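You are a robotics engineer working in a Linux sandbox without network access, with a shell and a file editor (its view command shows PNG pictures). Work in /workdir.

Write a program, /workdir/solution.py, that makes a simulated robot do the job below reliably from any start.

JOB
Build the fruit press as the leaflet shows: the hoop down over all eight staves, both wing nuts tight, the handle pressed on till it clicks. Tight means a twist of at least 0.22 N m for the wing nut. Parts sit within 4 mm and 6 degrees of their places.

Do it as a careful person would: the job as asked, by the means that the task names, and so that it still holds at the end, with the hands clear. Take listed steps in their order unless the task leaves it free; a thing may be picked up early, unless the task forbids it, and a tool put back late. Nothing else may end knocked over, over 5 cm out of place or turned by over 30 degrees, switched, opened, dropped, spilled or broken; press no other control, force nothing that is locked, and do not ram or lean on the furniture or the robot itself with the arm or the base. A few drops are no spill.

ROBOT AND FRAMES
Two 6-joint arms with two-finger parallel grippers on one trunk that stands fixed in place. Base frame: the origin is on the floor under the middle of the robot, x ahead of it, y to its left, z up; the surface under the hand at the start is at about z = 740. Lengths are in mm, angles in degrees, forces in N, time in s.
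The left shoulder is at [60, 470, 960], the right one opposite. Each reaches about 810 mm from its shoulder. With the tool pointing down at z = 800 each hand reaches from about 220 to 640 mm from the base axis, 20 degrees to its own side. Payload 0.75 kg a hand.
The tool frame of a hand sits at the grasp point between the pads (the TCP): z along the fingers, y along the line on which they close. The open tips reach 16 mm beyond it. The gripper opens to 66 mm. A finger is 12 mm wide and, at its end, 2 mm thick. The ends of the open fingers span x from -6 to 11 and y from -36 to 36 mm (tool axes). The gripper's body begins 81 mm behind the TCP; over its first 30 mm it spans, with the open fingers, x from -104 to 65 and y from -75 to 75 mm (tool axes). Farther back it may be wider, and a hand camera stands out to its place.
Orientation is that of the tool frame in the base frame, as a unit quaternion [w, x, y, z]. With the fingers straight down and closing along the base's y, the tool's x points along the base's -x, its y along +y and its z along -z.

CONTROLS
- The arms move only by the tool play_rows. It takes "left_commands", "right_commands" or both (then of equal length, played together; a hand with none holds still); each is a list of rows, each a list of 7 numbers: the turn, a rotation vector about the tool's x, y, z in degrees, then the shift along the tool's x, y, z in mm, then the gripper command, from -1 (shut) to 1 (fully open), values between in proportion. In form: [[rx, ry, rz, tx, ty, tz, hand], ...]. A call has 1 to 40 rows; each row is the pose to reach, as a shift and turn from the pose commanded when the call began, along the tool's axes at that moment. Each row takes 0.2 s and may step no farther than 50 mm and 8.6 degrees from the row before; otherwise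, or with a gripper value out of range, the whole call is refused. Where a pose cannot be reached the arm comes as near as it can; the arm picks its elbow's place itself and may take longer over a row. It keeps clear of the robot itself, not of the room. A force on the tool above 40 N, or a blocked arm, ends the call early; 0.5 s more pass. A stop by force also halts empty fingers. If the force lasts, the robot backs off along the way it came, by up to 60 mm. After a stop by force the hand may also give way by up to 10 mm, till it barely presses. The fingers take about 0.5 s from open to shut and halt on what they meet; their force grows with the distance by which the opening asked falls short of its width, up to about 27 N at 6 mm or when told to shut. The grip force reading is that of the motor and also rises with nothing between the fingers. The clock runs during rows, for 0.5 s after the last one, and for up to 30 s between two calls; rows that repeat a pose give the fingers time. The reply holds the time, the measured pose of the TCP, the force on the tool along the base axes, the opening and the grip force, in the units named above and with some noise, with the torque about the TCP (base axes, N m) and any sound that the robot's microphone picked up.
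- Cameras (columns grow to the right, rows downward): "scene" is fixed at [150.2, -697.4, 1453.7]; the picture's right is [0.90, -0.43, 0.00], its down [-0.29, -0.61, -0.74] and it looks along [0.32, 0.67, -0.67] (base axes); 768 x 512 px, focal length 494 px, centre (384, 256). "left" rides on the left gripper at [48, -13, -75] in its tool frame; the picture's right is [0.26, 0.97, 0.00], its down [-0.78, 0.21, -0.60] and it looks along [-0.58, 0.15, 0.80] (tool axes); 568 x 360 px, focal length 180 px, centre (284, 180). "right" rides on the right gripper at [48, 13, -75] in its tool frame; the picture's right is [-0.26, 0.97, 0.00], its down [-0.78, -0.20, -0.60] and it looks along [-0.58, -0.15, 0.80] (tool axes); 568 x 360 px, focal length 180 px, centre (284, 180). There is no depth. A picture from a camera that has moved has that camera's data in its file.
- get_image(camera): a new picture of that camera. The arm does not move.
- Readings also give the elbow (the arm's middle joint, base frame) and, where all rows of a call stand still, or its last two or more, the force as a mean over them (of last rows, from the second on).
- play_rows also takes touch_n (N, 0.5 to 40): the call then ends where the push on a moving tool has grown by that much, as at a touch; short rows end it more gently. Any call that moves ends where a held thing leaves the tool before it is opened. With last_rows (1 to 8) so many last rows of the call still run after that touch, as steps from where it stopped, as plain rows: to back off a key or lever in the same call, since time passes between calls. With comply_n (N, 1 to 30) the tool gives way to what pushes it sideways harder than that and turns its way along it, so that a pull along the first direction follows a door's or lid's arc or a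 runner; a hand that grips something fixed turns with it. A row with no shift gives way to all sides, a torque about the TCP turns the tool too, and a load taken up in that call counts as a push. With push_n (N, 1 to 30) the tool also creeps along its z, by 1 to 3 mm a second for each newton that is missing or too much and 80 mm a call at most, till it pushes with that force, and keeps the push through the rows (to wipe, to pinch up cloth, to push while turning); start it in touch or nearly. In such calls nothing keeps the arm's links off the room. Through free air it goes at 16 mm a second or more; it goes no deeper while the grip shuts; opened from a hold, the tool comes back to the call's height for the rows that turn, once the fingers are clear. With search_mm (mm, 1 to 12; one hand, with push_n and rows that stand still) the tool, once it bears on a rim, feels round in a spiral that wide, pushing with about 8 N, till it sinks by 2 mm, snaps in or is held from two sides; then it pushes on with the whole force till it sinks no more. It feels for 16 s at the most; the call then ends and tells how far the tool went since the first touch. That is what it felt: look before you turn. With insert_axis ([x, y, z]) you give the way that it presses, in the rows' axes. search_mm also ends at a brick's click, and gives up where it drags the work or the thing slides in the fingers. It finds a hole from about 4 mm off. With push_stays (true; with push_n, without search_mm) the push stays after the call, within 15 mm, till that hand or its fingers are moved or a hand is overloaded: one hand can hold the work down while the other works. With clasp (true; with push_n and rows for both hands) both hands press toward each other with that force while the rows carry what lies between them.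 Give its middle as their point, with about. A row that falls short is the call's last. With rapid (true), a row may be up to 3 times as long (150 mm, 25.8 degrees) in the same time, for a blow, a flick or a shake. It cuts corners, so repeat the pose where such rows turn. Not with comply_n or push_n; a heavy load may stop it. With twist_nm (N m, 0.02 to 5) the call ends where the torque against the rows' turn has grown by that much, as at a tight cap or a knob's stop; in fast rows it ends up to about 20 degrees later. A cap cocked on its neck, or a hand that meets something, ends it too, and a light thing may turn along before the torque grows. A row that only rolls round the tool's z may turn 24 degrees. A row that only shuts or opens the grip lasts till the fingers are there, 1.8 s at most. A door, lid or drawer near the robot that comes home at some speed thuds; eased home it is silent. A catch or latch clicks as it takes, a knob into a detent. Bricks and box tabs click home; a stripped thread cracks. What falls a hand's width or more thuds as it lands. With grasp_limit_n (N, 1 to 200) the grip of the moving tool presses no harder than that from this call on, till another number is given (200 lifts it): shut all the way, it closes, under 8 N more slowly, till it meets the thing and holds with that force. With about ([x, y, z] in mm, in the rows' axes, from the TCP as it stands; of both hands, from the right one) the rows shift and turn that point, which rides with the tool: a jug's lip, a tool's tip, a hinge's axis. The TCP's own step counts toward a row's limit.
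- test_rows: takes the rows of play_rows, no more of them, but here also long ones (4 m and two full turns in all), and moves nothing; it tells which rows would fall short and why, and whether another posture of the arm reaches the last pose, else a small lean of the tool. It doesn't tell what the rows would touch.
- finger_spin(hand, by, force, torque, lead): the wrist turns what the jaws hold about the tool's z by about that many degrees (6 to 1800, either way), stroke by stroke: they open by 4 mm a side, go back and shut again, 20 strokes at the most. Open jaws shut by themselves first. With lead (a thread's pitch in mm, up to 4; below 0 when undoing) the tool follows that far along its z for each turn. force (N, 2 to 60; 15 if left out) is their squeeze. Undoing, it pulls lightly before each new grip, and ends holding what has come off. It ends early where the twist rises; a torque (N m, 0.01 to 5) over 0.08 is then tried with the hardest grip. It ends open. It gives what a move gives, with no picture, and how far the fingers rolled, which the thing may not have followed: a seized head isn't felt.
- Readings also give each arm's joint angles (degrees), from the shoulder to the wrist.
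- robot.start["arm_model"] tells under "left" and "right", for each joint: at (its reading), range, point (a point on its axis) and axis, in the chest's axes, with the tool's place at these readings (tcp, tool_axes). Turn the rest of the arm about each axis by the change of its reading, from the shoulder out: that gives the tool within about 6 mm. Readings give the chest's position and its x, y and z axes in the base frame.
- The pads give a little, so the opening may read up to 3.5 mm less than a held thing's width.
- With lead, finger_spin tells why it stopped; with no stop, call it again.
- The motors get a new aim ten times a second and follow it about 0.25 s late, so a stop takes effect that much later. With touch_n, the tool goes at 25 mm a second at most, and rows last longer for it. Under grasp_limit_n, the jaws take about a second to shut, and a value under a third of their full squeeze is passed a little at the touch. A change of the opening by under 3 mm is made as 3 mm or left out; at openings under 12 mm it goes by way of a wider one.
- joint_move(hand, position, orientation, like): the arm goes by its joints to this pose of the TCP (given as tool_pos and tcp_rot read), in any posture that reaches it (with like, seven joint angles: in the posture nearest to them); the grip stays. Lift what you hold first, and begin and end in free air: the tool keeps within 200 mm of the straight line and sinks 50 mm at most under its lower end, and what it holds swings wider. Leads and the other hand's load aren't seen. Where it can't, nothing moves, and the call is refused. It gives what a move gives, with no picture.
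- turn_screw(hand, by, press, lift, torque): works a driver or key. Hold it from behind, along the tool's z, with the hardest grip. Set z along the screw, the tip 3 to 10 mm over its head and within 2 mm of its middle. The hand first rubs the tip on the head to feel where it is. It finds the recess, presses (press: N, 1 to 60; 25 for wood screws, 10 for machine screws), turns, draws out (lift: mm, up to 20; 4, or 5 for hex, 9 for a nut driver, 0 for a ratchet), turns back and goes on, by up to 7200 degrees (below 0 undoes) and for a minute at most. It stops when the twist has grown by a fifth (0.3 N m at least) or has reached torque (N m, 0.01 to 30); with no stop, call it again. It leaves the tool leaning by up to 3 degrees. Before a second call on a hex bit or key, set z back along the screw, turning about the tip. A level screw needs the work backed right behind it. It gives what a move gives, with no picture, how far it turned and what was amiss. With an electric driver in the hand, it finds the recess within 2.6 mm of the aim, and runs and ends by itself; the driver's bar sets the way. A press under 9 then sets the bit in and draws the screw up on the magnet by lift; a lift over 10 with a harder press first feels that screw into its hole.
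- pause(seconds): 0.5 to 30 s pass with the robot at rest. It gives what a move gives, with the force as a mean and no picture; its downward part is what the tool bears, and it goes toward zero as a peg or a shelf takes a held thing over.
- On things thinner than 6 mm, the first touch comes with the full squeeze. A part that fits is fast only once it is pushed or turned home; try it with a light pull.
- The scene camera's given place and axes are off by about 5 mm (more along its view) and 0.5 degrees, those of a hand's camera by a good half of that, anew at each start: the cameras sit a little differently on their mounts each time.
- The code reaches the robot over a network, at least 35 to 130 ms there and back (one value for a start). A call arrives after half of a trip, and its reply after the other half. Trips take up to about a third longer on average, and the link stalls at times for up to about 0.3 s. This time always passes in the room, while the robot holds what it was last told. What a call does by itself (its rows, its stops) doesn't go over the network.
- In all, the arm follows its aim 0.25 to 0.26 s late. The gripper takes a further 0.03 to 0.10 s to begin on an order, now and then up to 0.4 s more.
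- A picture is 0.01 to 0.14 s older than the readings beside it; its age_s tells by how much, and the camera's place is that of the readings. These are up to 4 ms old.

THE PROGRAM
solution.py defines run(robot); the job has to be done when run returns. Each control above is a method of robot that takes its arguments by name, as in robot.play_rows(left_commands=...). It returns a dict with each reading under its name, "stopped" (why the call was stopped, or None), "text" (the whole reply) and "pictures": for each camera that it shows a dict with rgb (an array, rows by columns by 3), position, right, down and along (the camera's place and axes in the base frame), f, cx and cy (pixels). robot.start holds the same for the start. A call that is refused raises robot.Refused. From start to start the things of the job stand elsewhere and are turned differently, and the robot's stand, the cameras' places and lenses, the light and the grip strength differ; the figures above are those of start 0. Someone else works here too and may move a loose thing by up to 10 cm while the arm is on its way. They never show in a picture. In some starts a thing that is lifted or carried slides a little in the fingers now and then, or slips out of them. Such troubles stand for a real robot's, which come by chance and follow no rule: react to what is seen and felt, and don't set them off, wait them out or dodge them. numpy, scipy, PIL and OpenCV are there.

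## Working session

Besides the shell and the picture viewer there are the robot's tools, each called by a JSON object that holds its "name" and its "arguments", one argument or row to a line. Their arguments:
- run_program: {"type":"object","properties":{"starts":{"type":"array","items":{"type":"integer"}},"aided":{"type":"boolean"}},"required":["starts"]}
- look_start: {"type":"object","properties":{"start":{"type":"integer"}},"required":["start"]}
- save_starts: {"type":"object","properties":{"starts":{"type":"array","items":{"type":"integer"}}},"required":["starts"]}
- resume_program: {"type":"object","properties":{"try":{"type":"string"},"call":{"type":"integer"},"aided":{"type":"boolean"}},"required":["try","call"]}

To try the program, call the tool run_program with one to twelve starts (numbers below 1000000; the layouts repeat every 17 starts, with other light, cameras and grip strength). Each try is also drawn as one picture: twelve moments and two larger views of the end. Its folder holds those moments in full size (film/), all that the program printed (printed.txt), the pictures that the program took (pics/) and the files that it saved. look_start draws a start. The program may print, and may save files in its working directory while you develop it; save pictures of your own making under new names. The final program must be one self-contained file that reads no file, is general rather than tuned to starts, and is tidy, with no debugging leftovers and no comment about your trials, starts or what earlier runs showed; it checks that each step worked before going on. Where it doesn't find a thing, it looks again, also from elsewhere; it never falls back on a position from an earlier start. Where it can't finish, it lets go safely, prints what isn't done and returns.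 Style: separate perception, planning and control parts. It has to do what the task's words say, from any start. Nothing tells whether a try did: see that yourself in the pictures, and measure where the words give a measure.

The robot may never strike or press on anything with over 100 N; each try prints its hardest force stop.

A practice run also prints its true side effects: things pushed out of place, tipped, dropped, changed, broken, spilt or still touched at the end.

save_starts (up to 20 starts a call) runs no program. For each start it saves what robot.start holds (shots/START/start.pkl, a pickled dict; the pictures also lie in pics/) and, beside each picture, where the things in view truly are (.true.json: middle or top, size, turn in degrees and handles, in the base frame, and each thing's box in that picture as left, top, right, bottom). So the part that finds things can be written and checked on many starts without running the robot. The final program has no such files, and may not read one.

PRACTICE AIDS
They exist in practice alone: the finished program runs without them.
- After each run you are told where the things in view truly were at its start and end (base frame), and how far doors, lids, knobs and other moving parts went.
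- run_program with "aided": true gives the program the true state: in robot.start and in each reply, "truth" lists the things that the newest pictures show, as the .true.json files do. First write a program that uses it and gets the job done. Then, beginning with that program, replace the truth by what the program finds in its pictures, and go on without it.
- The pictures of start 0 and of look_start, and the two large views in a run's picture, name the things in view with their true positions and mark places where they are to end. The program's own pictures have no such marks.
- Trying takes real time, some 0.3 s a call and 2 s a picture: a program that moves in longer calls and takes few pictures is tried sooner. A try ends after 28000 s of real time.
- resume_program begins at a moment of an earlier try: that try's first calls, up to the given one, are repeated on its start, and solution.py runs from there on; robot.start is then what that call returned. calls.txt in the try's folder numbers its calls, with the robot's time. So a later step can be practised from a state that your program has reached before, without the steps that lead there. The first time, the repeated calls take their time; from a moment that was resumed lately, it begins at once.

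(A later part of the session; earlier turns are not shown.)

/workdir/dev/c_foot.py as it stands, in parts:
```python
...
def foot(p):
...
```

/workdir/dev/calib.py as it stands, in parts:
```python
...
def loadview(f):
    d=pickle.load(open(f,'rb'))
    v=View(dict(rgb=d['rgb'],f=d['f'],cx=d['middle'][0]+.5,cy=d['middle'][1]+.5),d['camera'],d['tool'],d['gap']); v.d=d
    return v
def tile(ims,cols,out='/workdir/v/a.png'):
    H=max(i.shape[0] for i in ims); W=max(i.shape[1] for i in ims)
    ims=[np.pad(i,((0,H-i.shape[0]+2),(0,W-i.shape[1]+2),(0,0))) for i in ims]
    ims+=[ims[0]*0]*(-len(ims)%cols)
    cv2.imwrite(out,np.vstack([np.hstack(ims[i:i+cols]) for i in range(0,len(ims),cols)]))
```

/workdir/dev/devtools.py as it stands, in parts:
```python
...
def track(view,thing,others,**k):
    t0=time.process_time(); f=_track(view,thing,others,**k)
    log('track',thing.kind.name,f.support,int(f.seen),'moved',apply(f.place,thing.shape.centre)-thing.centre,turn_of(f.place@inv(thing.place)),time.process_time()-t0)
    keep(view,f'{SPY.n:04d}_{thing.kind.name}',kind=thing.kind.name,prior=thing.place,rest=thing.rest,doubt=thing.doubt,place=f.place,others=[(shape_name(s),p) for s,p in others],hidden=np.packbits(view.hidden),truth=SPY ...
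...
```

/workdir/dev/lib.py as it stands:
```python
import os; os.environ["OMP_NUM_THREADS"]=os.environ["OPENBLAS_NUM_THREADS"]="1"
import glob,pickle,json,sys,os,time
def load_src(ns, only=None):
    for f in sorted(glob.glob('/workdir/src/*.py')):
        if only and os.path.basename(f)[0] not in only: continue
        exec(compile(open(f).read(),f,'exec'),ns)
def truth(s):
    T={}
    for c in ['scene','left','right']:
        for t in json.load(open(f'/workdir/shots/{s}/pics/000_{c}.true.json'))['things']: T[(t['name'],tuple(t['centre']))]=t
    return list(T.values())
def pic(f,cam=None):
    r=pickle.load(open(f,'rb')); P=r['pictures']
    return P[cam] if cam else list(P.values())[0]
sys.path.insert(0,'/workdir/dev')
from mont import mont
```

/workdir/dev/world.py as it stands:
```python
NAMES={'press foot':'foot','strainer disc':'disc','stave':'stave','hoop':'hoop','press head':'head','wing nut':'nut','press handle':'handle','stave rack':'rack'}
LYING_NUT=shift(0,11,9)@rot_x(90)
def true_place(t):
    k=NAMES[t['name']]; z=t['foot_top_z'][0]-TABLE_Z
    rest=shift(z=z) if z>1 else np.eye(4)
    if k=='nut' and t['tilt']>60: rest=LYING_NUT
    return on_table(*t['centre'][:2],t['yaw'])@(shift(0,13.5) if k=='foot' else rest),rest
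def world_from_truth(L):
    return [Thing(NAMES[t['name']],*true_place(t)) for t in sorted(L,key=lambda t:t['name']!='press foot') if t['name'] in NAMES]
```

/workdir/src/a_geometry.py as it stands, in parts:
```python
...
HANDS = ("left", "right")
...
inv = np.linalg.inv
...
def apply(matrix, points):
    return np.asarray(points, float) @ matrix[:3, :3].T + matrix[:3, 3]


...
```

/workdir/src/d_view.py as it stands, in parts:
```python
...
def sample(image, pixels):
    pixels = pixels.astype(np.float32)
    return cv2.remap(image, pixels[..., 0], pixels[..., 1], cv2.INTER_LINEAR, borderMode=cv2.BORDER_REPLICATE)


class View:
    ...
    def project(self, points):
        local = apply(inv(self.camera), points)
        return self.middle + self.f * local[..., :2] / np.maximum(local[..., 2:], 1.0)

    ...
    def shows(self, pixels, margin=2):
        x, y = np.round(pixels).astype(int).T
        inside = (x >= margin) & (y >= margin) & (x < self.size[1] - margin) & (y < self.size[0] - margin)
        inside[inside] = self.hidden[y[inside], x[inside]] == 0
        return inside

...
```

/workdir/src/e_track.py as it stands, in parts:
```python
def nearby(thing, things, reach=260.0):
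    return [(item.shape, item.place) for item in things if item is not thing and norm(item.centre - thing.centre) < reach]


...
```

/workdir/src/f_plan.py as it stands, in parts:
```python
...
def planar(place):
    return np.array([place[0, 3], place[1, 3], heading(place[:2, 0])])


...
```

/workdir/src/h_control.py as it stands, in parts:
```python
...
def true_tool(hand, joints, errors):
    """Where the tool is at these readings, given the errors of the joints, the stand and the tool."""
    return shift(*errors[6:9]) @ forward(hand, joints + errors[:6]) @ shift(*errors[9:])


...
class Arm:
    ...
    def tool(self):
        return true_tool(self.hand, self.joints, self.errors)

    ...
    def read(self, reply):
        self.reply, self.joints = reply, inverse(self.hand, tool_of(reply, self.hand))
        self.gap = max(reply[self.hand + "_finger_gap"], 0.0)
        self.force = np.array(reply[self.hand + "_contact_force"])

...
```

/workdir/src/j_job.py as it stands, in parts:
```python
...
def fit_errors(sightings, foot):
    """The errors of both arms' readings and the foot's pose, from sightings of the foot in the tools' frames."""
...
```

{"name": "run_program", "arguments": {
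  "starts": [0,1,2,3,4,5,6,7,8,9,10,11],
  "aided": true
}}

```text
start 0: the program ran to its end; ended at 33 s after 28 calls; force stops 0; side effects: none; picture: runs/033_start0/film.png
truly, at the start (base frame, mm): press foot middle [540.0, -41.0, 845.0], turned 98.0 degrees; strainer disc middle [303.0, -124.0, 753.0], turned -71.0 degrees; stave middle [486.0, 291.0, 802.0], turned -103.0 degrees; stave middle [535.0, 279.0, 802.0], turned -103.0 degrees; stave middle [583.0, 268.0, 802.0], turned -103.0 degrees; stave middle [632.0, 256.0, 802.0], turned -103.0 degrees; stave middle [470.0, 223.0, 802.0], turned -103.0 degrees; stave middle [518.0, 211.0, 802.0], turned -103.0 degrees; stave middle [567.0, 200.0, 802.0], turned -103.0 degrees; stave middle [615.0, 188.0, 802.0], turned -103.0 degrees; hoop middle [345.0, -319.0, 749.0], turned 178.0 degrees; press head middle [570.0, -291.0, 800.0], turned 32.0 degrees; wing nut middle [324.0, -25.0, 749.0], turned 119.0 degrees; wing nut middle [561.0, 119.0, 749.0], turned -157.0 degrees; press handle middle [329.0, 181.0, 751.0], turned 97.0 degrees; stave rack middle [551.0, 240.0, 753.0], turned -103.0 degrees
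truly, at the end (base frame, mm): press foot middle [540.0, -41.0, 845.0], turned 98.0 degrees; strainer disc middle [303.0, -124.0, 753.0], turned -71.0 degrees; stave middle [486.0, 291.0, 802.0], turned -103.0 degrees; stave middle [535.0, 279.0, 802.0], turned -103.0 degrees; stave middle [583.0, 268.0, 802.0], turned -103.0 degrees; stave middle [632.0, 256.0, 802.0], turned -103.0 degrees; stave middle [470.0, 223.0, 802.0], turned -103.0 degrees; stave middle [518.0, 211.0, 802.0], turned -103.0 degrees; stave middle [567.0, 200.0, 802.0], turned -103.0 degrees; stave middle [615.0, 188.0, 802.0], turned -103.0 degrees; hoop middle [345.0, -319.0, 749.0], turned 178.0 degrees; press head middle [570.0, -291.0, 800.0], turned 32.0 degrees; wing nut middle [324.0, -25.0, 749.0], turned 119.0 degrees; wing nut middle [561.0, 119.0, 749.0], turned -157.0 degrees; press handle middle [329.0, 181.0, 751.0], turned 97.0 degrees; stave rack middle [551.0, 240.0, 753.0], turned -103.0 degrees

start 1: the program ran to its end; ended at 36 s after 28 calls; force stops 0; side effects: none; picture: runs/033_start1/film.png
truly, at the start (base frame, mm): press foot middle [441.0, -8.0, 845.0], turned -79.0 degrees; strainer disc middle [626.0, -44.0, 753.0], turned -170.0 degrees; stave middle [401.0, 281.0, 802.0], turned -95.0 degrees; stave middle [451.0, 277.0, 802.0], turned -95.0 degrees; stave middle [501.0, 273.0, 802.0], turned -95.0 degrees; stave middle [551.0, 269.0, 802.0], turned -95.0 degrees; stave middle [395.0, 211.0, 802.0], turned -95.0 degrees; stave middle [445.0, 207.0, 802.0], turned -95.0 degrees; stave middle [495.0, 203.0, 802.0], turned -95.0 degrees; stave middle [545.0, 199.0, 802.0], turned -95.0 degrees; hoop middle [331.0, -312.0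, 749.0], turned -159.0 degrees; press head middle [497.0, -313.0, 800.0], turned -92.0 degrees; wing nut middle [287.0, -131.0, 749.0], turned 90.0 degrees; wing nut middle [387.0, -182.0, 749.0], turned 74.0 degrees; press handle middle [509.0, 406.0, 751.0], turned 7.0 degrees; stave rack middle [473.0, 240.0, 753.0], turned -95.0 degrees
truly, at the end (base frame, mm): press foot middle [441.0, -8.0, 845.0], turned -79.0 degrees; strainer disc middle [626.0, -44.0, 753.0], turned -170.0 degrees; stave middle [401.0, 281.0, 802.0], turned -95.0 degrees; stave middle [451.0, 277.0, 802.0], turned -95.0 degrees; stave middle [501.0, 273.0, 802.0], turned -95.0 degrees; stave middle [551.0, 269.0, 802.0], turned -95.0 degrees; stave middle [395.0, 211.0, 802.0], turned -95.0 degrees; stave middle [445.0, 207.0, 802.0], turned -95.0 degrees; stave middle [495.0, 203.0, 802.0], turned -95.0 degrees; stave middle [545.0, 199.0, 802.0], turned -95.0 degrees; hoop middle [331.0, -312.0, 749.0], turned -159.0 degrees; press head middle [497.0, -313.0, 800.0], turned -92.0 degrees; wing nut middle [287.0, -131.0, 749.0], turned 90.0 degrees; wing nut middle [387.0, -182.0, 749.0], turned 74.0 degrees; press handle middle [509.0, 406.0, 751.0], turned 7.0 degrees; stave rack middle [473.0, 240.0, 753.0], turned -95.0 degrees

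start 2: the program ran to its end; ended at 34 s after 28 calls; force stops 0; side effects: none; picture: runs/033_start2/film.png
truly, at the start (base frame, mm): press foot middle [441.0, -38.0, 845.0], turned -90.0 degrees; strainer disc middle [334.0, -345.0, 753.0], turned 85.0 degrees; stave middle [365.0, 203.0, 802.0], turned -92.0 degrees; stave middle [415.0, 202.0, 802.0], turned -92.0 degrees; stave middle [465.0, 201.0, 802.0], turned -92.0 degrees; stave middle [515.0, 199.0, 802.0], turned -92.0 degrees; stave middle [363.0, 134.0, 802.0], turned -92.0 degrees; stave middle [413.0, 132.0, 802.0], turned -92.0 degrees; stave middle [463.0, 131.0, 802.0], turned -92.0 degrees; stave middle [513.0, 129.0, 802.0], turned -92.0 degrees; hoop middle [404.0, -511.0, 749.0], turned -21.0 degrees; press head middle [610.0, -310.0, 800.0], turned 71.0 degrees; wing nut middle [534.0, 325.0, 749.0], turned 62.0 degrees; wing nut middle [303.0, -162.0, 749.0], turned -50.0 degrees; press handle middle [370.0, 284.0, 751.0], turned -111.0 degrees; stave rack middle [439.0, 166.0, 753.0], turned -92.0 degrees
truly, at the end (base frame, mm): press foot middle [441.0, -38.0, 845.0], turned -90.0 degrees; strainer disc middle [334.0, -345.0, 753.0], turned 85.0 degrees; stave middle [365.0, 203.0, 802.0], turned -92.0 degrees; stave middle [415.0, 202.0, 802.0], turned -92.0 degrees; stave middle [465.0, 201.0, 802.0], turned -92.0 degrees; stave middle [515.0, 199.0, 802.0], turned -92.0 degrees; stave middle [363.0, 134.0, 802.0], turned -92.0 degrees; stave middle [413.0, 132.0, 802.0], turned -92.0 degrees; stave middle [463.0, 131.0, 802.0], turned -92.0 degrees; stave middle [513.0, 129.0, 802.0], turned -92.0 degrees; hoop middle [404.0, -511.0, 749.0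], turned -21.0 degrees; press head middle [610.0, -310.0, 800.0], turned 71.0 degrees; wing nut middle [534.0, 325.0, 749.0], turned 62.0 degrees; wing nut middle [303.0, -162.0, 749.0], turned -50.0 degrees; press handle middle [370.0, 284.0, 751.0], turned -111.0 degrees; stave rack middle [439.0, 166.0, 753.0], turned -92.0 degrees

start 3: the program ran to its end; ended at 34 s after 28 calls; force stops 0; side effects: none; picture: runs/033_start3/film.png
truly, at the start (base frame, mm): press foot middle [456.0, -8.0, 845.0], turned -86.0 degrees; strainer disc middle [278.0, -75.0, 753.0], turned 179.0 degrees; stave middle [318.0, 235.0, 802.0], turned -92.0 degrees; stave middle [368.0, 233.0, 802.0], turned -92.0 degrees; stave middle [418.0, 231.0, 802.0], turned -92.0 degrees; stave middle [468.0, 229.0, 802.0], turned -92.0 degrees; stave middle [315.0, 165.0, 802.0], turned -92.0 degrees; stave middle [365.0, 163.0, 802.0], turned -92.0 degrees; stave middle [415.0, 161.0, 802.0], turned -92.0 degrees; stave middle [465.0, 159.0, 802.0], turned -92.0 degrees; hoop middle [324.0, -318.0, 749.0], turned 105.0 degrees; press head middle [624.0, -315.0, 800.0], turned 83.0 degrees; wing nut middle [461.0, -228.0, 749.0], turned -115.0 degrees; wing nut middle [287.0, 51.0, 749.0], turned 43.0 degrees; press handle middle [584.0, 225.0, 751.0], turned -4.0 degrees; stave rack middle [392.0, 197.0, 753.0], turned -92.0 degrees
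truly, at the end (base frame, mm): press foot middle [456.0, -8.0, 845.0], turned -86.0 degrees; strainer disc middle [278.0, -75.0, 753.0], turned 179.0 degrees; stave middle [318.0, 235.0, 802.0], turned -92.0 degrees; stave middle [368.0, 233.0, 802.0], turned -92.0 degrees; stave middle [418.0, 231.0, 802.0], turned -92.0 degrees; stave middle [468.0, 229.0, 802.0], turned -92.0 degrees; stave middle [315.0, 165.0, 802.0], turned -92.0 degrees; stave middle [365.0, 163.0, 802.0], turned -92.0 degrees; stave middle [415.0, 161.0, 802.0], turned -92.0 degrees; stave middle [465.0, 159.0, 802.0], turned -92.0 degrees; hoop middle [324.0, -318.0, 749.0], turned 105.0 degrees; press head middle [624.0, -315.0, 800.0], turned 83.0 degrees; wing nut middle [461.0, -228.0, 749.0], turned -115.0 degrees; wing nut middle [287.0, 51.0, 749.0], turned 43.0 degrees; press handle middle [584.0, 225.0, 751.0], turned -4.0 degrees; stave rack middle [392.0, 197.0, 753.0], turned -92.0 degrees

start 4: the program ran to its end; ended at 34 s after 28 calls; force stops 0; side effects: none; picture: runs/033_start4/film.png
truly, at the start (base frame, mm): press foot middle [495.0, -9.0, 845.0], turned -92.0 degrees; strainer disc middle [319.0, -209.0, 753.0], turned -127.0 degrees; stave middle [455.0, 297.0, 802.0], turned -92.0 degrees; stave middle [505.0, 295.0, 802.0], turned -92.0 degrees; stave middle [555.0, 294.0, 802.0], turned -92.0 degrees; stave middle [605.0, 292.0, 802.0], turned -92.0 degrees; stave middle [453.0, 227.0, 802.0], turned -92.0 degrees; stave middle [503.0, 225.0, 802.0], turned -92.0 degrees; stave middle [553.0, 224.0, 802.0], turned -92.0 degrees; stave middle [603.0, 222.0, 802.0], turned -92.0 degrees; hoop middle [348.0, -414.0, 749.0],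 turned -89.0 degrees; press head middle [558.0, -281.0, 800.0], turned 133.0 degrees; wing nut middle [423.0, 152.0, 749.0], turned 138.0 degrees; wing nut middle [368.0, 231.0, 749.0], turned 169.0 degrees; press handle middle [668.0, 113.0, 751.0], turned 172.0 degrees; stave rack middle [529.0, 260.0, 753.0], turned -92.0 degrees
truly, at the end (base frame, mm): press foot middle [495.0, -9.0, 845.0], turned -92.0 degrees; strainer disc middle [319.0, -209.0, 753.0], turned -127.0 degrees; stave middle [455.0, 297.0, 802.0], turned -92.0 degrees; stave middle [505.0, 295.0, 802.0], turned -92.0 degrees; stave middle [555.0, 294.0, 802.0], turned -92.0 degrees; stave middle [605.0, 292.0, 802.0], turned -92.0 degrees; stave middle [453.0, 227.0, 802.0], turned -92.0 degrees; stave middle [503.0, 225.0, 802.0], turned -92.0 degrees; stave middle [553.0, 224.0, 802.0], turned -92.0 degrees; stave middle [603.0, 222.0, 802.0], turned -92.0 degrees; hoop middle [348.0, -414.0, 749.0], turned -89.0 degrees; press head middle [558.0, -281.0, 800.0], turned 133.0 degrees; wing nut middle [423.0, 152.0, 749.0], turned 138.0 degrees; wing nut middle [368.0, 231.0, 749.0], turned 169.0 degrees; press handle middle [668.0, 113.0, 751.0], turned 172.0 degrees; stave rack middle [529.0, 260.0, 753.0], turned -92.0 degrees

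start 5: the program ran to its end; ended at 34 s after 28 calls; force stops 0; side effects: none; picture: runs/033_start5/film.png
truly, at the start (base frame, mm): press foot middle [617.0, -116.0, 845.0], turned -81.0 degrees; strainer disc middle [371.0, -231.0, 753.0], turned -56.0 degrees; stave middle [444.0, 179.0, 802.0], turned -98.0 degrees; stave middle [494.0, 172.0, 802.0], turned -98.0 degrees; stave middle [543.0, 165.0, 802.0], turned -98.0 degrees; stave middle [593.0, 157.0, 802.0], turned -98.0 degrees; stave middle [434.0, 110.0, 802.0], turned -98.0 degrees; stave middle [484.0, 103.0, 802.0], turned -98.0 degrees; stave middle [533.0, 95.0, 802.0], turned -98.0 degrees; stave middle [583.0, 88.0, 802.0], turned -98.0 degrees; hoop middle [388.0, -435.0, 749.0], turned -33.0 degrees; press head middle [621.0, -370.0, 800.0], turned -141.0 degrees; wing nut middle [301.0, 126.0, 749.0], turned 90.0 degrees; wing nut middle [328.0, -67.0, 749.0], turned -57.0 degrees; press handle middle [678.0, 218.0, 751.0], turned 174.0 degrees; stave rack middle [514.0, 134.0, 753.0], turned -98.0 degrees
truly, at the end (base frame, mm): press foot middle [617.0, -116.0, 845.0], turned -81.0 degrees; strainer disc middle [371.0, -231.0, 753.0], turned -56.0 degrees; stave middle [444.0, 179.0, 802.0], turned -98.0 degrees; stave middle [494.0, 172.0, 802.0], turned -98.0 degrees; stave middle [543.0, 165.0, 802.0], turned -98.0 degrees; stave middle [593.0, 157.0, 802.0], turned -98.0 degrees; stave middle [434.0, 110.0, 802.0], turned -98.0 degrees; stave middle [484.0, 103.0, 802.0], turned -98.0 degrees; stave middle [533.0, 95.0, 802.0], turned -98.0 degrees; stave middle [583.0, 88.0, 802.0], turned -98.0 degrees; hoop middle [388.0, -435.0, 749.0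], turned -33.0 degrees; press head middle [621.0, -370.0, 800.0], turned -141.0 degrees; wing nut middle [301.0, 126.0, 749.0], turned 90.0 degrees; wing nut middle [328.0, -67.0, 749.0], turned -57.0 degrees; press handle middle [678.0, 218.0, 751.0], turned 174.0 degrees; stave rack middle [514.0, 134.0, 753.0], turned -98.0 degrees

start 6: the program ran to its end; ended at 34 s after 28 calls; force stops 0; side effects: none; picture: runs/033_start6/film.png
truly, at the start (base frame, mm): press foot middle [532.0, -54.0, 845.0], turned 101.0 degrees; strainer disc middle [304.0, -36.0, 753.0], turned 93.0 degrees; stave middle [380.0, 201.0, 802.0], turned -92.0 degrees; stave middle [430.0, 199.0, 802.0], turned -92.0 degrees; stave middle [480.0, 198.0, 802.0], turned -92.0 degrees; stave middle [529.0, 196.0, 802.0], turned -92.0 degrees; stave middle [377.0, 131.0, 802.0], turned -92.0 degrees; stave middle [427.0, 129.0, 802.0], turned -92.0 degrees; stave middle [477.0, 128.0, 802.0], turned -92.0 degrees; stave middle [527.0, 126.0, 802.0], turned -92.0 degrees; hoop middle [342.0, -363.0, 749.0], turned 17.0 degrees; press head middle [590.0, -448.0, 800.0], turned -109.0 degrees; wing nut middle [356.0, -215.0, 749.0], turned 101.0 degrees; wing nut middle [304.0, 166.0, 749.0], turned 85.0 degrees; press handle middle [627.0, 323.0, 751.0], turned 90.0 degrees; stave rack middle [453.0, 164.0, 753.0], turned -92.0 degrees
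truly, at the end (base frame, mm): press foot middle [532.0, -54.0, 845.0], turned 101.0 degrees; strainer disc middle [304.0, -36.0, 753.0], turned 93.0 degrees; stave middle [380.0, 201.0, 802.0], turned -92.0 degrees; stave middle [430.0, 199.0, 802.0], turned -92.0 degrees; stave middle [480.0, 198.0, 802.0], turned -92.0 degrees; stave middle [529.0, 196.0, 802.0], turned -92.0 degrees; stave middle [377.0, 131.0, 802.0], turned -92.0 degrees; stave middle [427.0, 129.0, 802.0], turned -92.0 degrees; stave middle [477.0, 128.0, 802.0], turned -92.0 degrees; stave middle [527.0, 126.0, 802.0], turned -92.0 degrees; hoop middle [342.0, -363.0, 749.0], turned 17.0 degrees; press head middle [590.0, -448.0, 800.0], turned -109.0 degrees; wing nut middle [356.0, -215.0, 749.0], turned 101.0 degrees; wing nut middle [304.0, 166.0, 749.0], turned 85.0 degrees; press handle middle [627.0, 323.0, 751.0], turned 90.0 degrees; stave rack middle [453.0, 164.0, 753.0], turned -92.0 degrees

start 7: the program ran to its end; ended at 33 s after 28 calls; force stops 0; side effects: none; picture: runs/033_start7/film.png
truly, at the start (base frame, mm): press foot middle [494.0, -58.0, 845.0], turned -85.0 degrees; strainer disc middle [408.0, -269.0, 753.0], turned 130.0 degrees; stave middle [483.0, 240.0, 802.0], turned -89.0 degrees; stave middle [533.0, 241.0, 802.0], turned -89.0 degrees; stave middle [583.0, 242.0, 802.0], turned -89.0 degrees; stave middle [633.0, 243.0, 802.0], turned -89.0 degrees; stave middle [484.0, 170.0, 802.0], turned -89.0 degrees; stave middle [534.0, 171.0, 802.0], turned -89.0 degrees; stave middle [584.0, 172.0, 802.0], turned -89.0 degrees; stave middle [634.0, 173.0, 802.0], turned -89.0 degrees; hoop middle [419.0, -459.0, 749.0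], turned 48.0 degrees; press head middle [626.0, -346.0, 800.0], turned 112.0 degrees; wing nut middle [419.0, 134.0, 749.0], turned 27.0 degrees; wing nut middle [692.0, -129.0, 749.0], turned 171.0 degrees; press handle middle [377.0, 241.0, 751.0], turned 48.0 degrees; stave rack middle [559.0, 207.0, 753.0], turned -89.0 degrees
truly, at the end (base frame, mm): press foot middle [494.0, -58.0, 845.0], turned -85.0 degrees; strainer disc middle [408.0, -269.0, 753.0], turned 130.0 degrees; stave middle [483.0, 240.0, 802.0], turned -89.0 degrees; stave middle [533.0, 241.0, 802.0], turned -89.0 degrees; stave middle [583.0, 242.0, 802.0], turned -89.0 degrees; stave middle [633.0, 243.0, 802.0], turned -89.0 degrees; stave middle [484.0, 170.0, 802.0], turned -89.0 degrees; stave middle [534.0, 171.0, 802.0], turned -89.0 degrees; stave middle [584.0, 172.0, 802.0], turned -89.0 degrees; stave middle [634.0, 173.0, 802.0], turned -89.0 degrees; hoop middle [419.0, -459.0, 749.0], turned 48.0 degrees; press head middle [626.0, -346.0, 800.0], turned 112.0 degrees; wing nut middle [419.0, 134.0, 749.0], turned 27.0 degrees; wing nut middle [692.0, -129.0, 749.0], turned 171.0 degrees; press handle middle [377.0, 241.0, 751.0], turned 48.0 degrees; stave rack middle [559.0, 207.0, 753.0], turned -89.0 degrees

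start 8: the program ran to its end; ended at 35 s after 28 calls; force stops 0; side effects: none; picture: runs/033_start8/film.png
truly, at the start (base frame, mm): press foot middle [441.0, -72.0, 845.0], turned -170.0 degrees; strainer disc middle [300.0, -268.0, 753.0], turned -74.0 degrees; stave middle [449.0, 194.0, 802.0], turned -102.0 degrees; stave middle [498.0, 184.0, 802.0], turned -102.0 degrees; stave middle [547.0, 173.0, 802.0], turned -102.0 degrees; stave middle [596.0, 163.0, 802.0], turned -102.0 degrees; stave middle [435.0, 126.0, 802.0], turned -102.0 degrees; stave middle [484.0, 115.0, 802.0], turned -102.0 degrees; stave middle [532.0, 105.0, 802.0], turned -102.0 degrees; stave middle [581.0, 94.0, 802.0], turned -102.0 degrees; hoop middle [304.0, -428.0, 749.0], turned -92.0 degrees; press head middle [534.0, -422.0, 800.0], turned -75.0 degrees; wing nut middle [271.0, -166.0, 749.0], turned 10.0 degrees; wing nut middle [265.0, -65.0, 749.0], turned 60.0 degrees; press handle middle [334.0, 163.0, 751.0], turned -16.0 degrees; stave rack middle [515.0, 144.0, 753.0], turned -102.0 degrees
truly, at the end (base frame, mm): press foot middle [441.0, -72.0, 845.0], turned -170.0 degrees; strainer disc middle [300.0, -268.0, 753.0], turned -74.0 degrees; stave middle [449.0, 194.0, 802.0], turned -102.0 degrees; stave middle [498.0, 184.0, 802.0], turned -102.0 degrees; stave middle [547.0, 173.0, 802.0], turned -102.0 degrees; stave middle [596.0, 163.0, 802.0], turned -102.0 degrees; stave middle [435.0, 126.0, 802.0], turned -102.0 degrees; stave middle [484.0, 115.0, 802.0], turned -102.0 degrees; stave middle [532.0, 105.0, 802.0], turned -102.0 degrees; stave middle [581.0, 94.0, 802.0], turned -102.0 degrees; hoop middle [304.0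, -428.0, 749.0], turned -92.0 degrees; press head middle [534.0, -422.0, 800.0], turned -75.0 degrees; wing nut middle [271.0, -166.0, 749.0], turned 10.0 degrees; wing nut middle [265.0, -65.0, 749.0], turned 60.0 degrees; press handle middle [334.0, 163.0, 751.0], turned -16.0 degrees; stave rack middle [515.0, 144.0, 753.0], turned -102.0 degrees

start 9: the program ran to its end; ended at 34 s after 28 calls; force stops 0; side effects: none; picture: runs/033_start9/film.png
truly, at the start (base frame, mm): press foot middle [495.0, -51.0, 845.0], turned -94.0 degrees; strainer disc middle [344.0, -240.0, 753.0], turned -87.0 degrees; stave middle [450.0, 195.0, 802.0], turned -90.0 degrees; stave middle [500.0, 195.0, 802.0], turned -90.0 degrees; stave middle [550.0, 195.0, 802.0], turned -90.0 degrees; stave middle [600.0, 195.0, 802.0], turned -90.0 degrees; stave middle [450.0, 125.0, 802.0], turned -90.0 degrees; stave middle [500.0, 125.0, 802.0], turned -90.0 degrees; stave middle [550.0, 125.0, 802.0], turned -90.0 degrees; stave middle [600.0, 125.0, 802.0], turned -90.0 degrees; hoop middle [389.0, -432.0, 749.0], turned -134.0 degrees; press head middle [628.0, -310.0, 800.0], turned -25.0 degrees; wing nut middle [310.0, 56.0, 749.0], turned 160.0 degrees; wing nut middle [344.0, -135.0, 749.0], turned 90.0 degrees; press handle middle [570.0, 267.0, 751.0], turned 104.0 degrees; stave rack middle [525.0, 160.0, 753.0], turned -90.0 degrees
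truly, at the end (base frame, mm): press foot middle [495.0, -51.0, 845.0], turned -94.0 degrees; strainer disc middle [344.0, -240.0, 753.0], turned -87.0 degrees; stave middle [450.0, 195.0, 802.0], turned -90.0 degrees; stave middle [500.0, 195.0, 802.0], turned -90.0 degrees; stave middle [550.0, 195.0, 802.0], turned -90.0 degrees; stave middle [600.0, 195.0, 802.0], turned -90.0 degrees; stave middle [450.0, 125.0, 802.0], turned -90.0 degrees; stave middle [500.0, 125.0, 802.0], turned -90.0 degrees; stave middle [550.0, 125.0, 802.0], turned -90.0 degrees; stave middle [600.0, 125.0, 802.0], turned -90.0 degrees; hoop middle [389.0, -432.0, 749.0], turned -134.0 degrees; press head middle [628.0, -310.0, 800.0], turned -25.0 degrees; wing nut middle [310.0, 56.0, 749.0], turned 160.0 degrees; wing nut middle [344.0, -135.0, 749.0], turned 90.0 degrees; press handle middle [570.0, 267.0, 751.0], turned 104.0 degrees; stave rack middle [525.0, 160.0, 753.0], turned -90.0 degrees

start 10: the program ran to its end; ended at 34 s after 28 calls; force stops 0; side effects: none; picture: runs/033_start10/film.png
truly, at the start (base frame, mm): press foot middle [486.0, -39.0, 845.0], turned -87.0 degrees; strainer disc middle [293.0, -161.0, 753.0], turned 17.0 degrees; stave middle [446.0, 212.0, 802.0], turned -67.0 degrees; stave middle [492.0, 231.0, 802.0], turned -67.0 degrees; stave middle [538.0, 251.0, 802.0], turned -67.0 degrees; stave middle [584.0, 271.0, 802.0], turned -67.0 degrees; stave middle [474.0, 147.0, 802.0], turned -67.0 degrees; stave middle [520.0, 167.0, 802.0], turned -67.0 degrees; stave middle [566.0, 187.0, 802.0], turned -67.0 degrees; stave middle [612.0, 206.0, 802.0], turned -67.0 degrees; hoop middle [340.0, -330.0, 749.0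], turned 92.0 degrees; press head middle [602.0, -334.0, 800.0], turned -118.0 degrees; wing nut middle [273.0, -30.0, 749.0], turned 48.0 degrees; wing nut middle [402.0, 375.0, 749.0], turned 133.0 degrees; press handle middle [304.0, 302.0, 751.0], turned -100.0 degrees; stave rack middle [529.0, 209.0, 753.0], turned -67.0 degrees
truly, at the end (base frame, mm): press foot middle [486.0, -39.0, 845.0], turned -87.0 degrees; strainer disc middle [293.0, -161.0, 753.0], turned 17.0 degrees; stave middle [446.0, 212.0, 802.0], turned -67.0 degrees; stave middle [492.0, 231.0, 802.0], turned -67.0 degrees; stave middle [538.0, 251.0, 802.0], turned -67.0 degrees; stave middle [584.0, 271.0, 802.0], turned -67.0 degrees; stave middle [474.0, 147.0, 802.0], turned -67.0 degrees; stave middle [520.0, 167.0, 802.0], turned -67.0 degrees; stave middle [566.0, 187.0, 802.0], turned -67.0 degrees; stave middle [612.0, 206.0, 802.0], turned -67.0 degrees; hoop middle [340.0, -330.0, 749.0], turned 92.0 degrees; press head middle [602.0, -334.0, 800.0], turned -118.0 degrees; wing nut middle [273.0, -30.0, 749.0], turned 48.0 degrees; wing nut middle [402.0, 375.0, 749.0], turned 133.0 degrees; press handle middle [304.0, 302.0, 751.0], turned -100.0 degrees; stave rack middle [529.0, 209.0, 753.0], turned -67.0 degrees

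start 11: the program ran to its end; ended at 33 s after 28 calls; force stops 0; side effects: none; picture: runs/033_start11/film.png
truly, at the start (base frame, mm): press foot middle [544.0, -20.0, 845.0], turned 37.0 degrees; strainer disc middle [302.0, -157.0, 753.0], turned -63.0 degrees; stave middle [404.0, 245.0, 802.0], turned -88.0 degrees; stave middle [454.0, 247.0, 802.0], turned -88.0 degrees; stave middle [504.0, 249.0, 802.0], turned -88.0 degrees; stave middle [554.0, 252.0, 802.0], turned -88.0 degrees; stave middle [407.0, 175.0, 802.0], turned -88.0 degrees; stave middle [457.0, 177.0, 802.0], turned -88.0 degrees; stave middle [507.0, 180.0, 802.0], turned -88.0 degrees; stave middle [557.0, 182.0, 802.0], turned -88.0 degrees; hoop middle [354.0, -373.0, 749.0], turned -129.0 degrees; press head middle [538.0, -387.0, 800.0], turned 87.0 degrees; wing nut middle [321.0, 47.0, 749.0], turned -112.0 degrees; wing nut middle [298.0, 280.0, 749.0], turned -67.0 degrees; press handle middle [550.0, 337.0, 751.0], turned 116.0 degrees; stave rack middle [481.0, 213.0, 753.0], turned -88.0 degrees
truly, at the end (base frame, mm): press foot middle [544.0, -20.0, 845.0], turned 37.0 degrees; strainer disc middle [302.0, -157.0, 753.0], turned -63.0 degrees; stave middle [404.0, 245.0, 802.0], turned -88.0 degrees; stave middle [454.0, 247.0, 802.0], turned -88.0 degrees; stave middle [504.0, 249.0, 802.0], turned -88.0 degrees; stave middle [554.0, 252.0, 802.0], turned -88.0 degrees; stave middle [407.0, 175.0, 802.0], turned -88.0 degrees; stave middle [457.0, 177.0, 802.0], turned -88.0 degrees; stave middle [507.0, 180.0, 802.0], turned -88.0 degrees; stave middle [557.0, 182.0, 802.0], turned -88.0 degrees; hoop middle [354.0, -373.0, 749.0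], turned -129.0 degrees; press head middle [538.0, -387.0, 800.0], turned 87.0 degrees; wing nut middle [321.0, 47.0, 749.0], turned -112.0 degrees; wing nut middle [298.0, 280.0, 749.0], turned -67.0 degrees; press handle middle [550.0, 337.0, 751.0], turned 116.0 degrees; stave rack middle [481.0, 213.0, 753.0], turned -88.0 degrees
```

```bash
ls /workdir/runs | tail -3
```

```text
033_start7
033_start8
033_start9
```

```bash
cd /workdir/dev && python3 - <<'EOF'
from calib import *
ims=[pickle.load(open(f'../runs/033_start7/{n}.view','rb'))['rgb'][:,:,::-1] for n in [f'{h}{i}' for h in HANDS for i in range(6)]]
tile([cv2.resize(i,None,fx=.8,fy=.8,interpolation=cv2.INTER_AREA) for i in ims],3)
EOF
```

```text
(no output)
```

View /workdir/v/a.png

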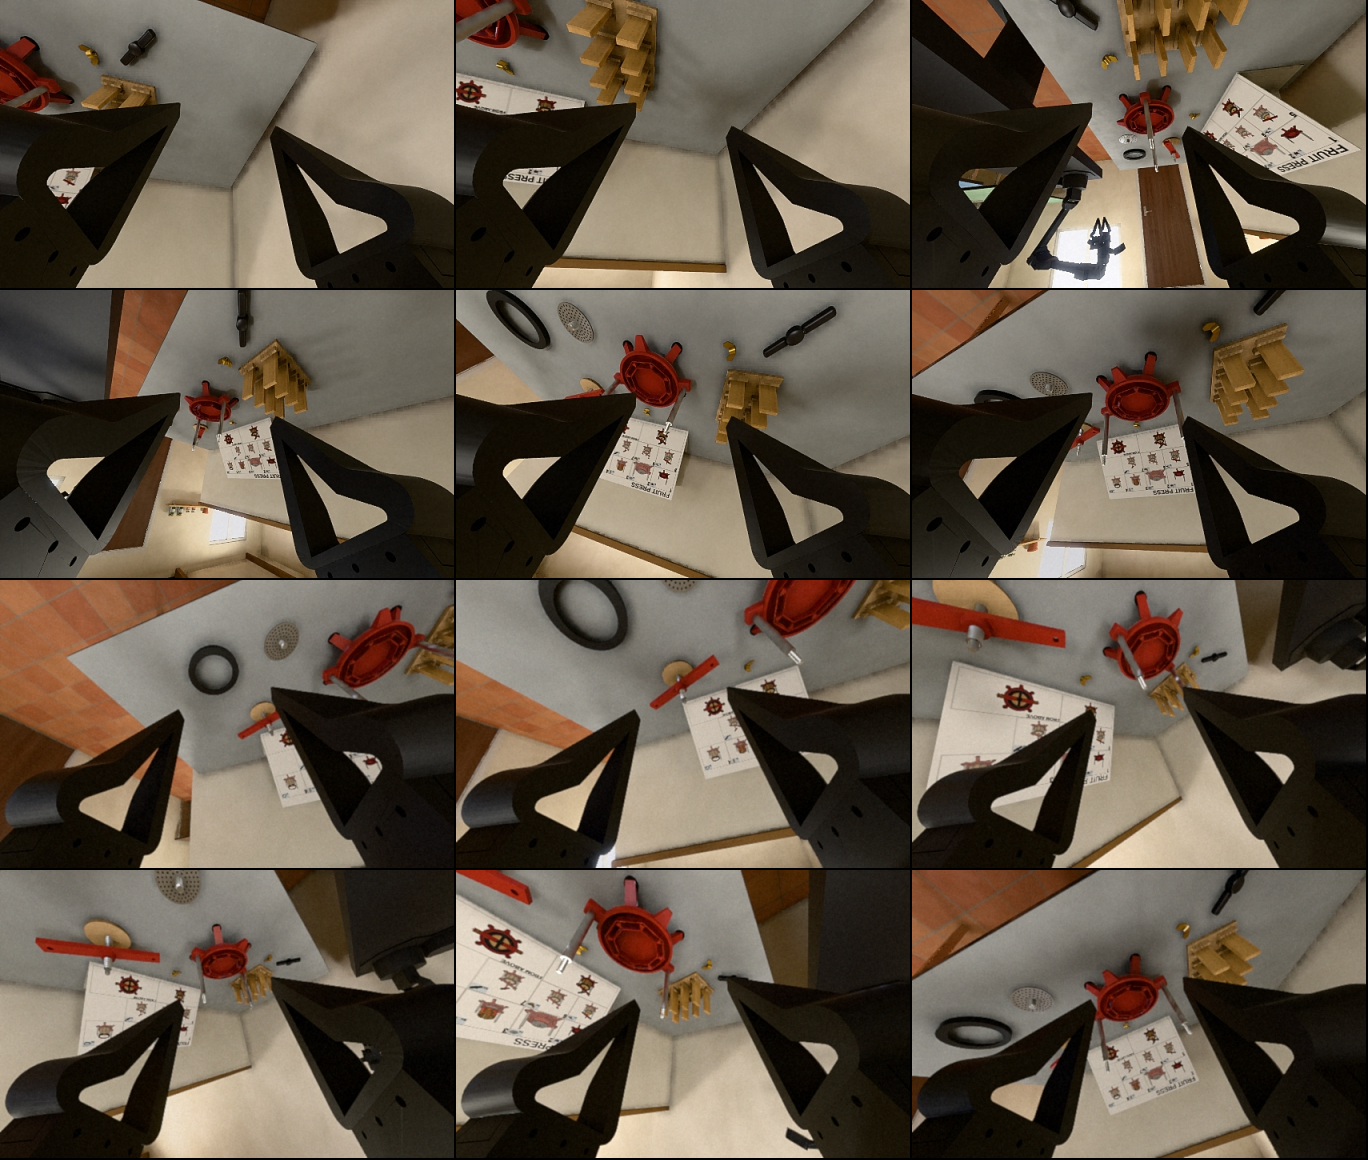

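```bash
cd /workdir/dev && cat > surv.py <<'EOF'
from calib import *
exec(open('world.py').read())
def survey(s,run='033'):
    V=[loadview(f'../runs/{run}_start{s}/{h}{i}.view') for h in HANDS for i in range(6)]
    for v in V: v.joints,v.mount,v.hand=v.d['joints'],v.d['mount'],v.d['hand']
    return V
def calibrated(s):
    V=survey(s); W=world_from_truth(truth(s)); foot=W[0]; S=[]; foot.doubt=3
    for v in V:
        f=track(v,foot,nearby(foot,W),shifts=4,turns=3)
        if f.support>.5 and f.seen>150: S.append((v.hand,v.joints,inv(v.tool)@f.place))
    E,P=fit_errors(S,foot.place)
    for v in V: v.tool=true_tool(v.hand,v.joints,E[v.hand]); v.camera=v.tool@v.mount
    print(s,len(S),planar(P)-planar(foot.place))
    return V,W
if __name__=='__main__':
    ims=[]
    G=np.stack(np.meshgrid(np.arange(160,880,3.),np.arange(-700,700,3.),indexing='ij'),-1)
    for s in map(int,sys.argv[1:]):
        V,W=calibrated(s); num=0; den=0
        P=np.concatenate([G,np.full(G.shape[:2]+(1,),742.)],-1)
        for v in V:
            px=v.project(P); d=apply(inv(v.camera),P); w=v.shows(px.reshape(-1,2)).reshape(G.shape[:2])*(d[...,2]>20)/(d**2).sum(-1)**2
            num=num+sample(v.balanced.astype(np.float32),px)*w[...,None]; den=den+w
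        im=np.clip(num/(den[...,None]+1e-20)*170,0,255).astype(np.uint8)[::-1,::-1,::-1].copy()
        for x in (220,260): cv2.line(im,(0,int((877-x)/3)),(30,int((877-x)/3)),(0,255,0)); cv2.line(im,(220,int((877-x)/3)),(240,int((877-x)/3)),(0,255,0))
        ims.append(im)
    tile(ims,3)
EOF
python3 surv.py 0 1 2 3 4 5 6 7 8 9 10 11
```

```text
0 9 [ 0.48 -2.7   0.32]
1 8 [-3.42  6.82  0.18]
2 8 [ 3.86  0.4  -0.43]
3 7 [7.26 2.15 0.18]
4 10 [-1.85  1.69  0.05]
5 10 [2.7  1.76 0.11]
6 11 [ 0.22 -5.11 -0.31]
7 8 [5.15 8.92 0.39]
8 5 [-2.37  5.44  0.39]
9 6 [-1.43  3.83 -0.03]
10 8 [ 5.31 -4.39 -0.64]
11 5 [-5.78  5.1  -0.58]
```

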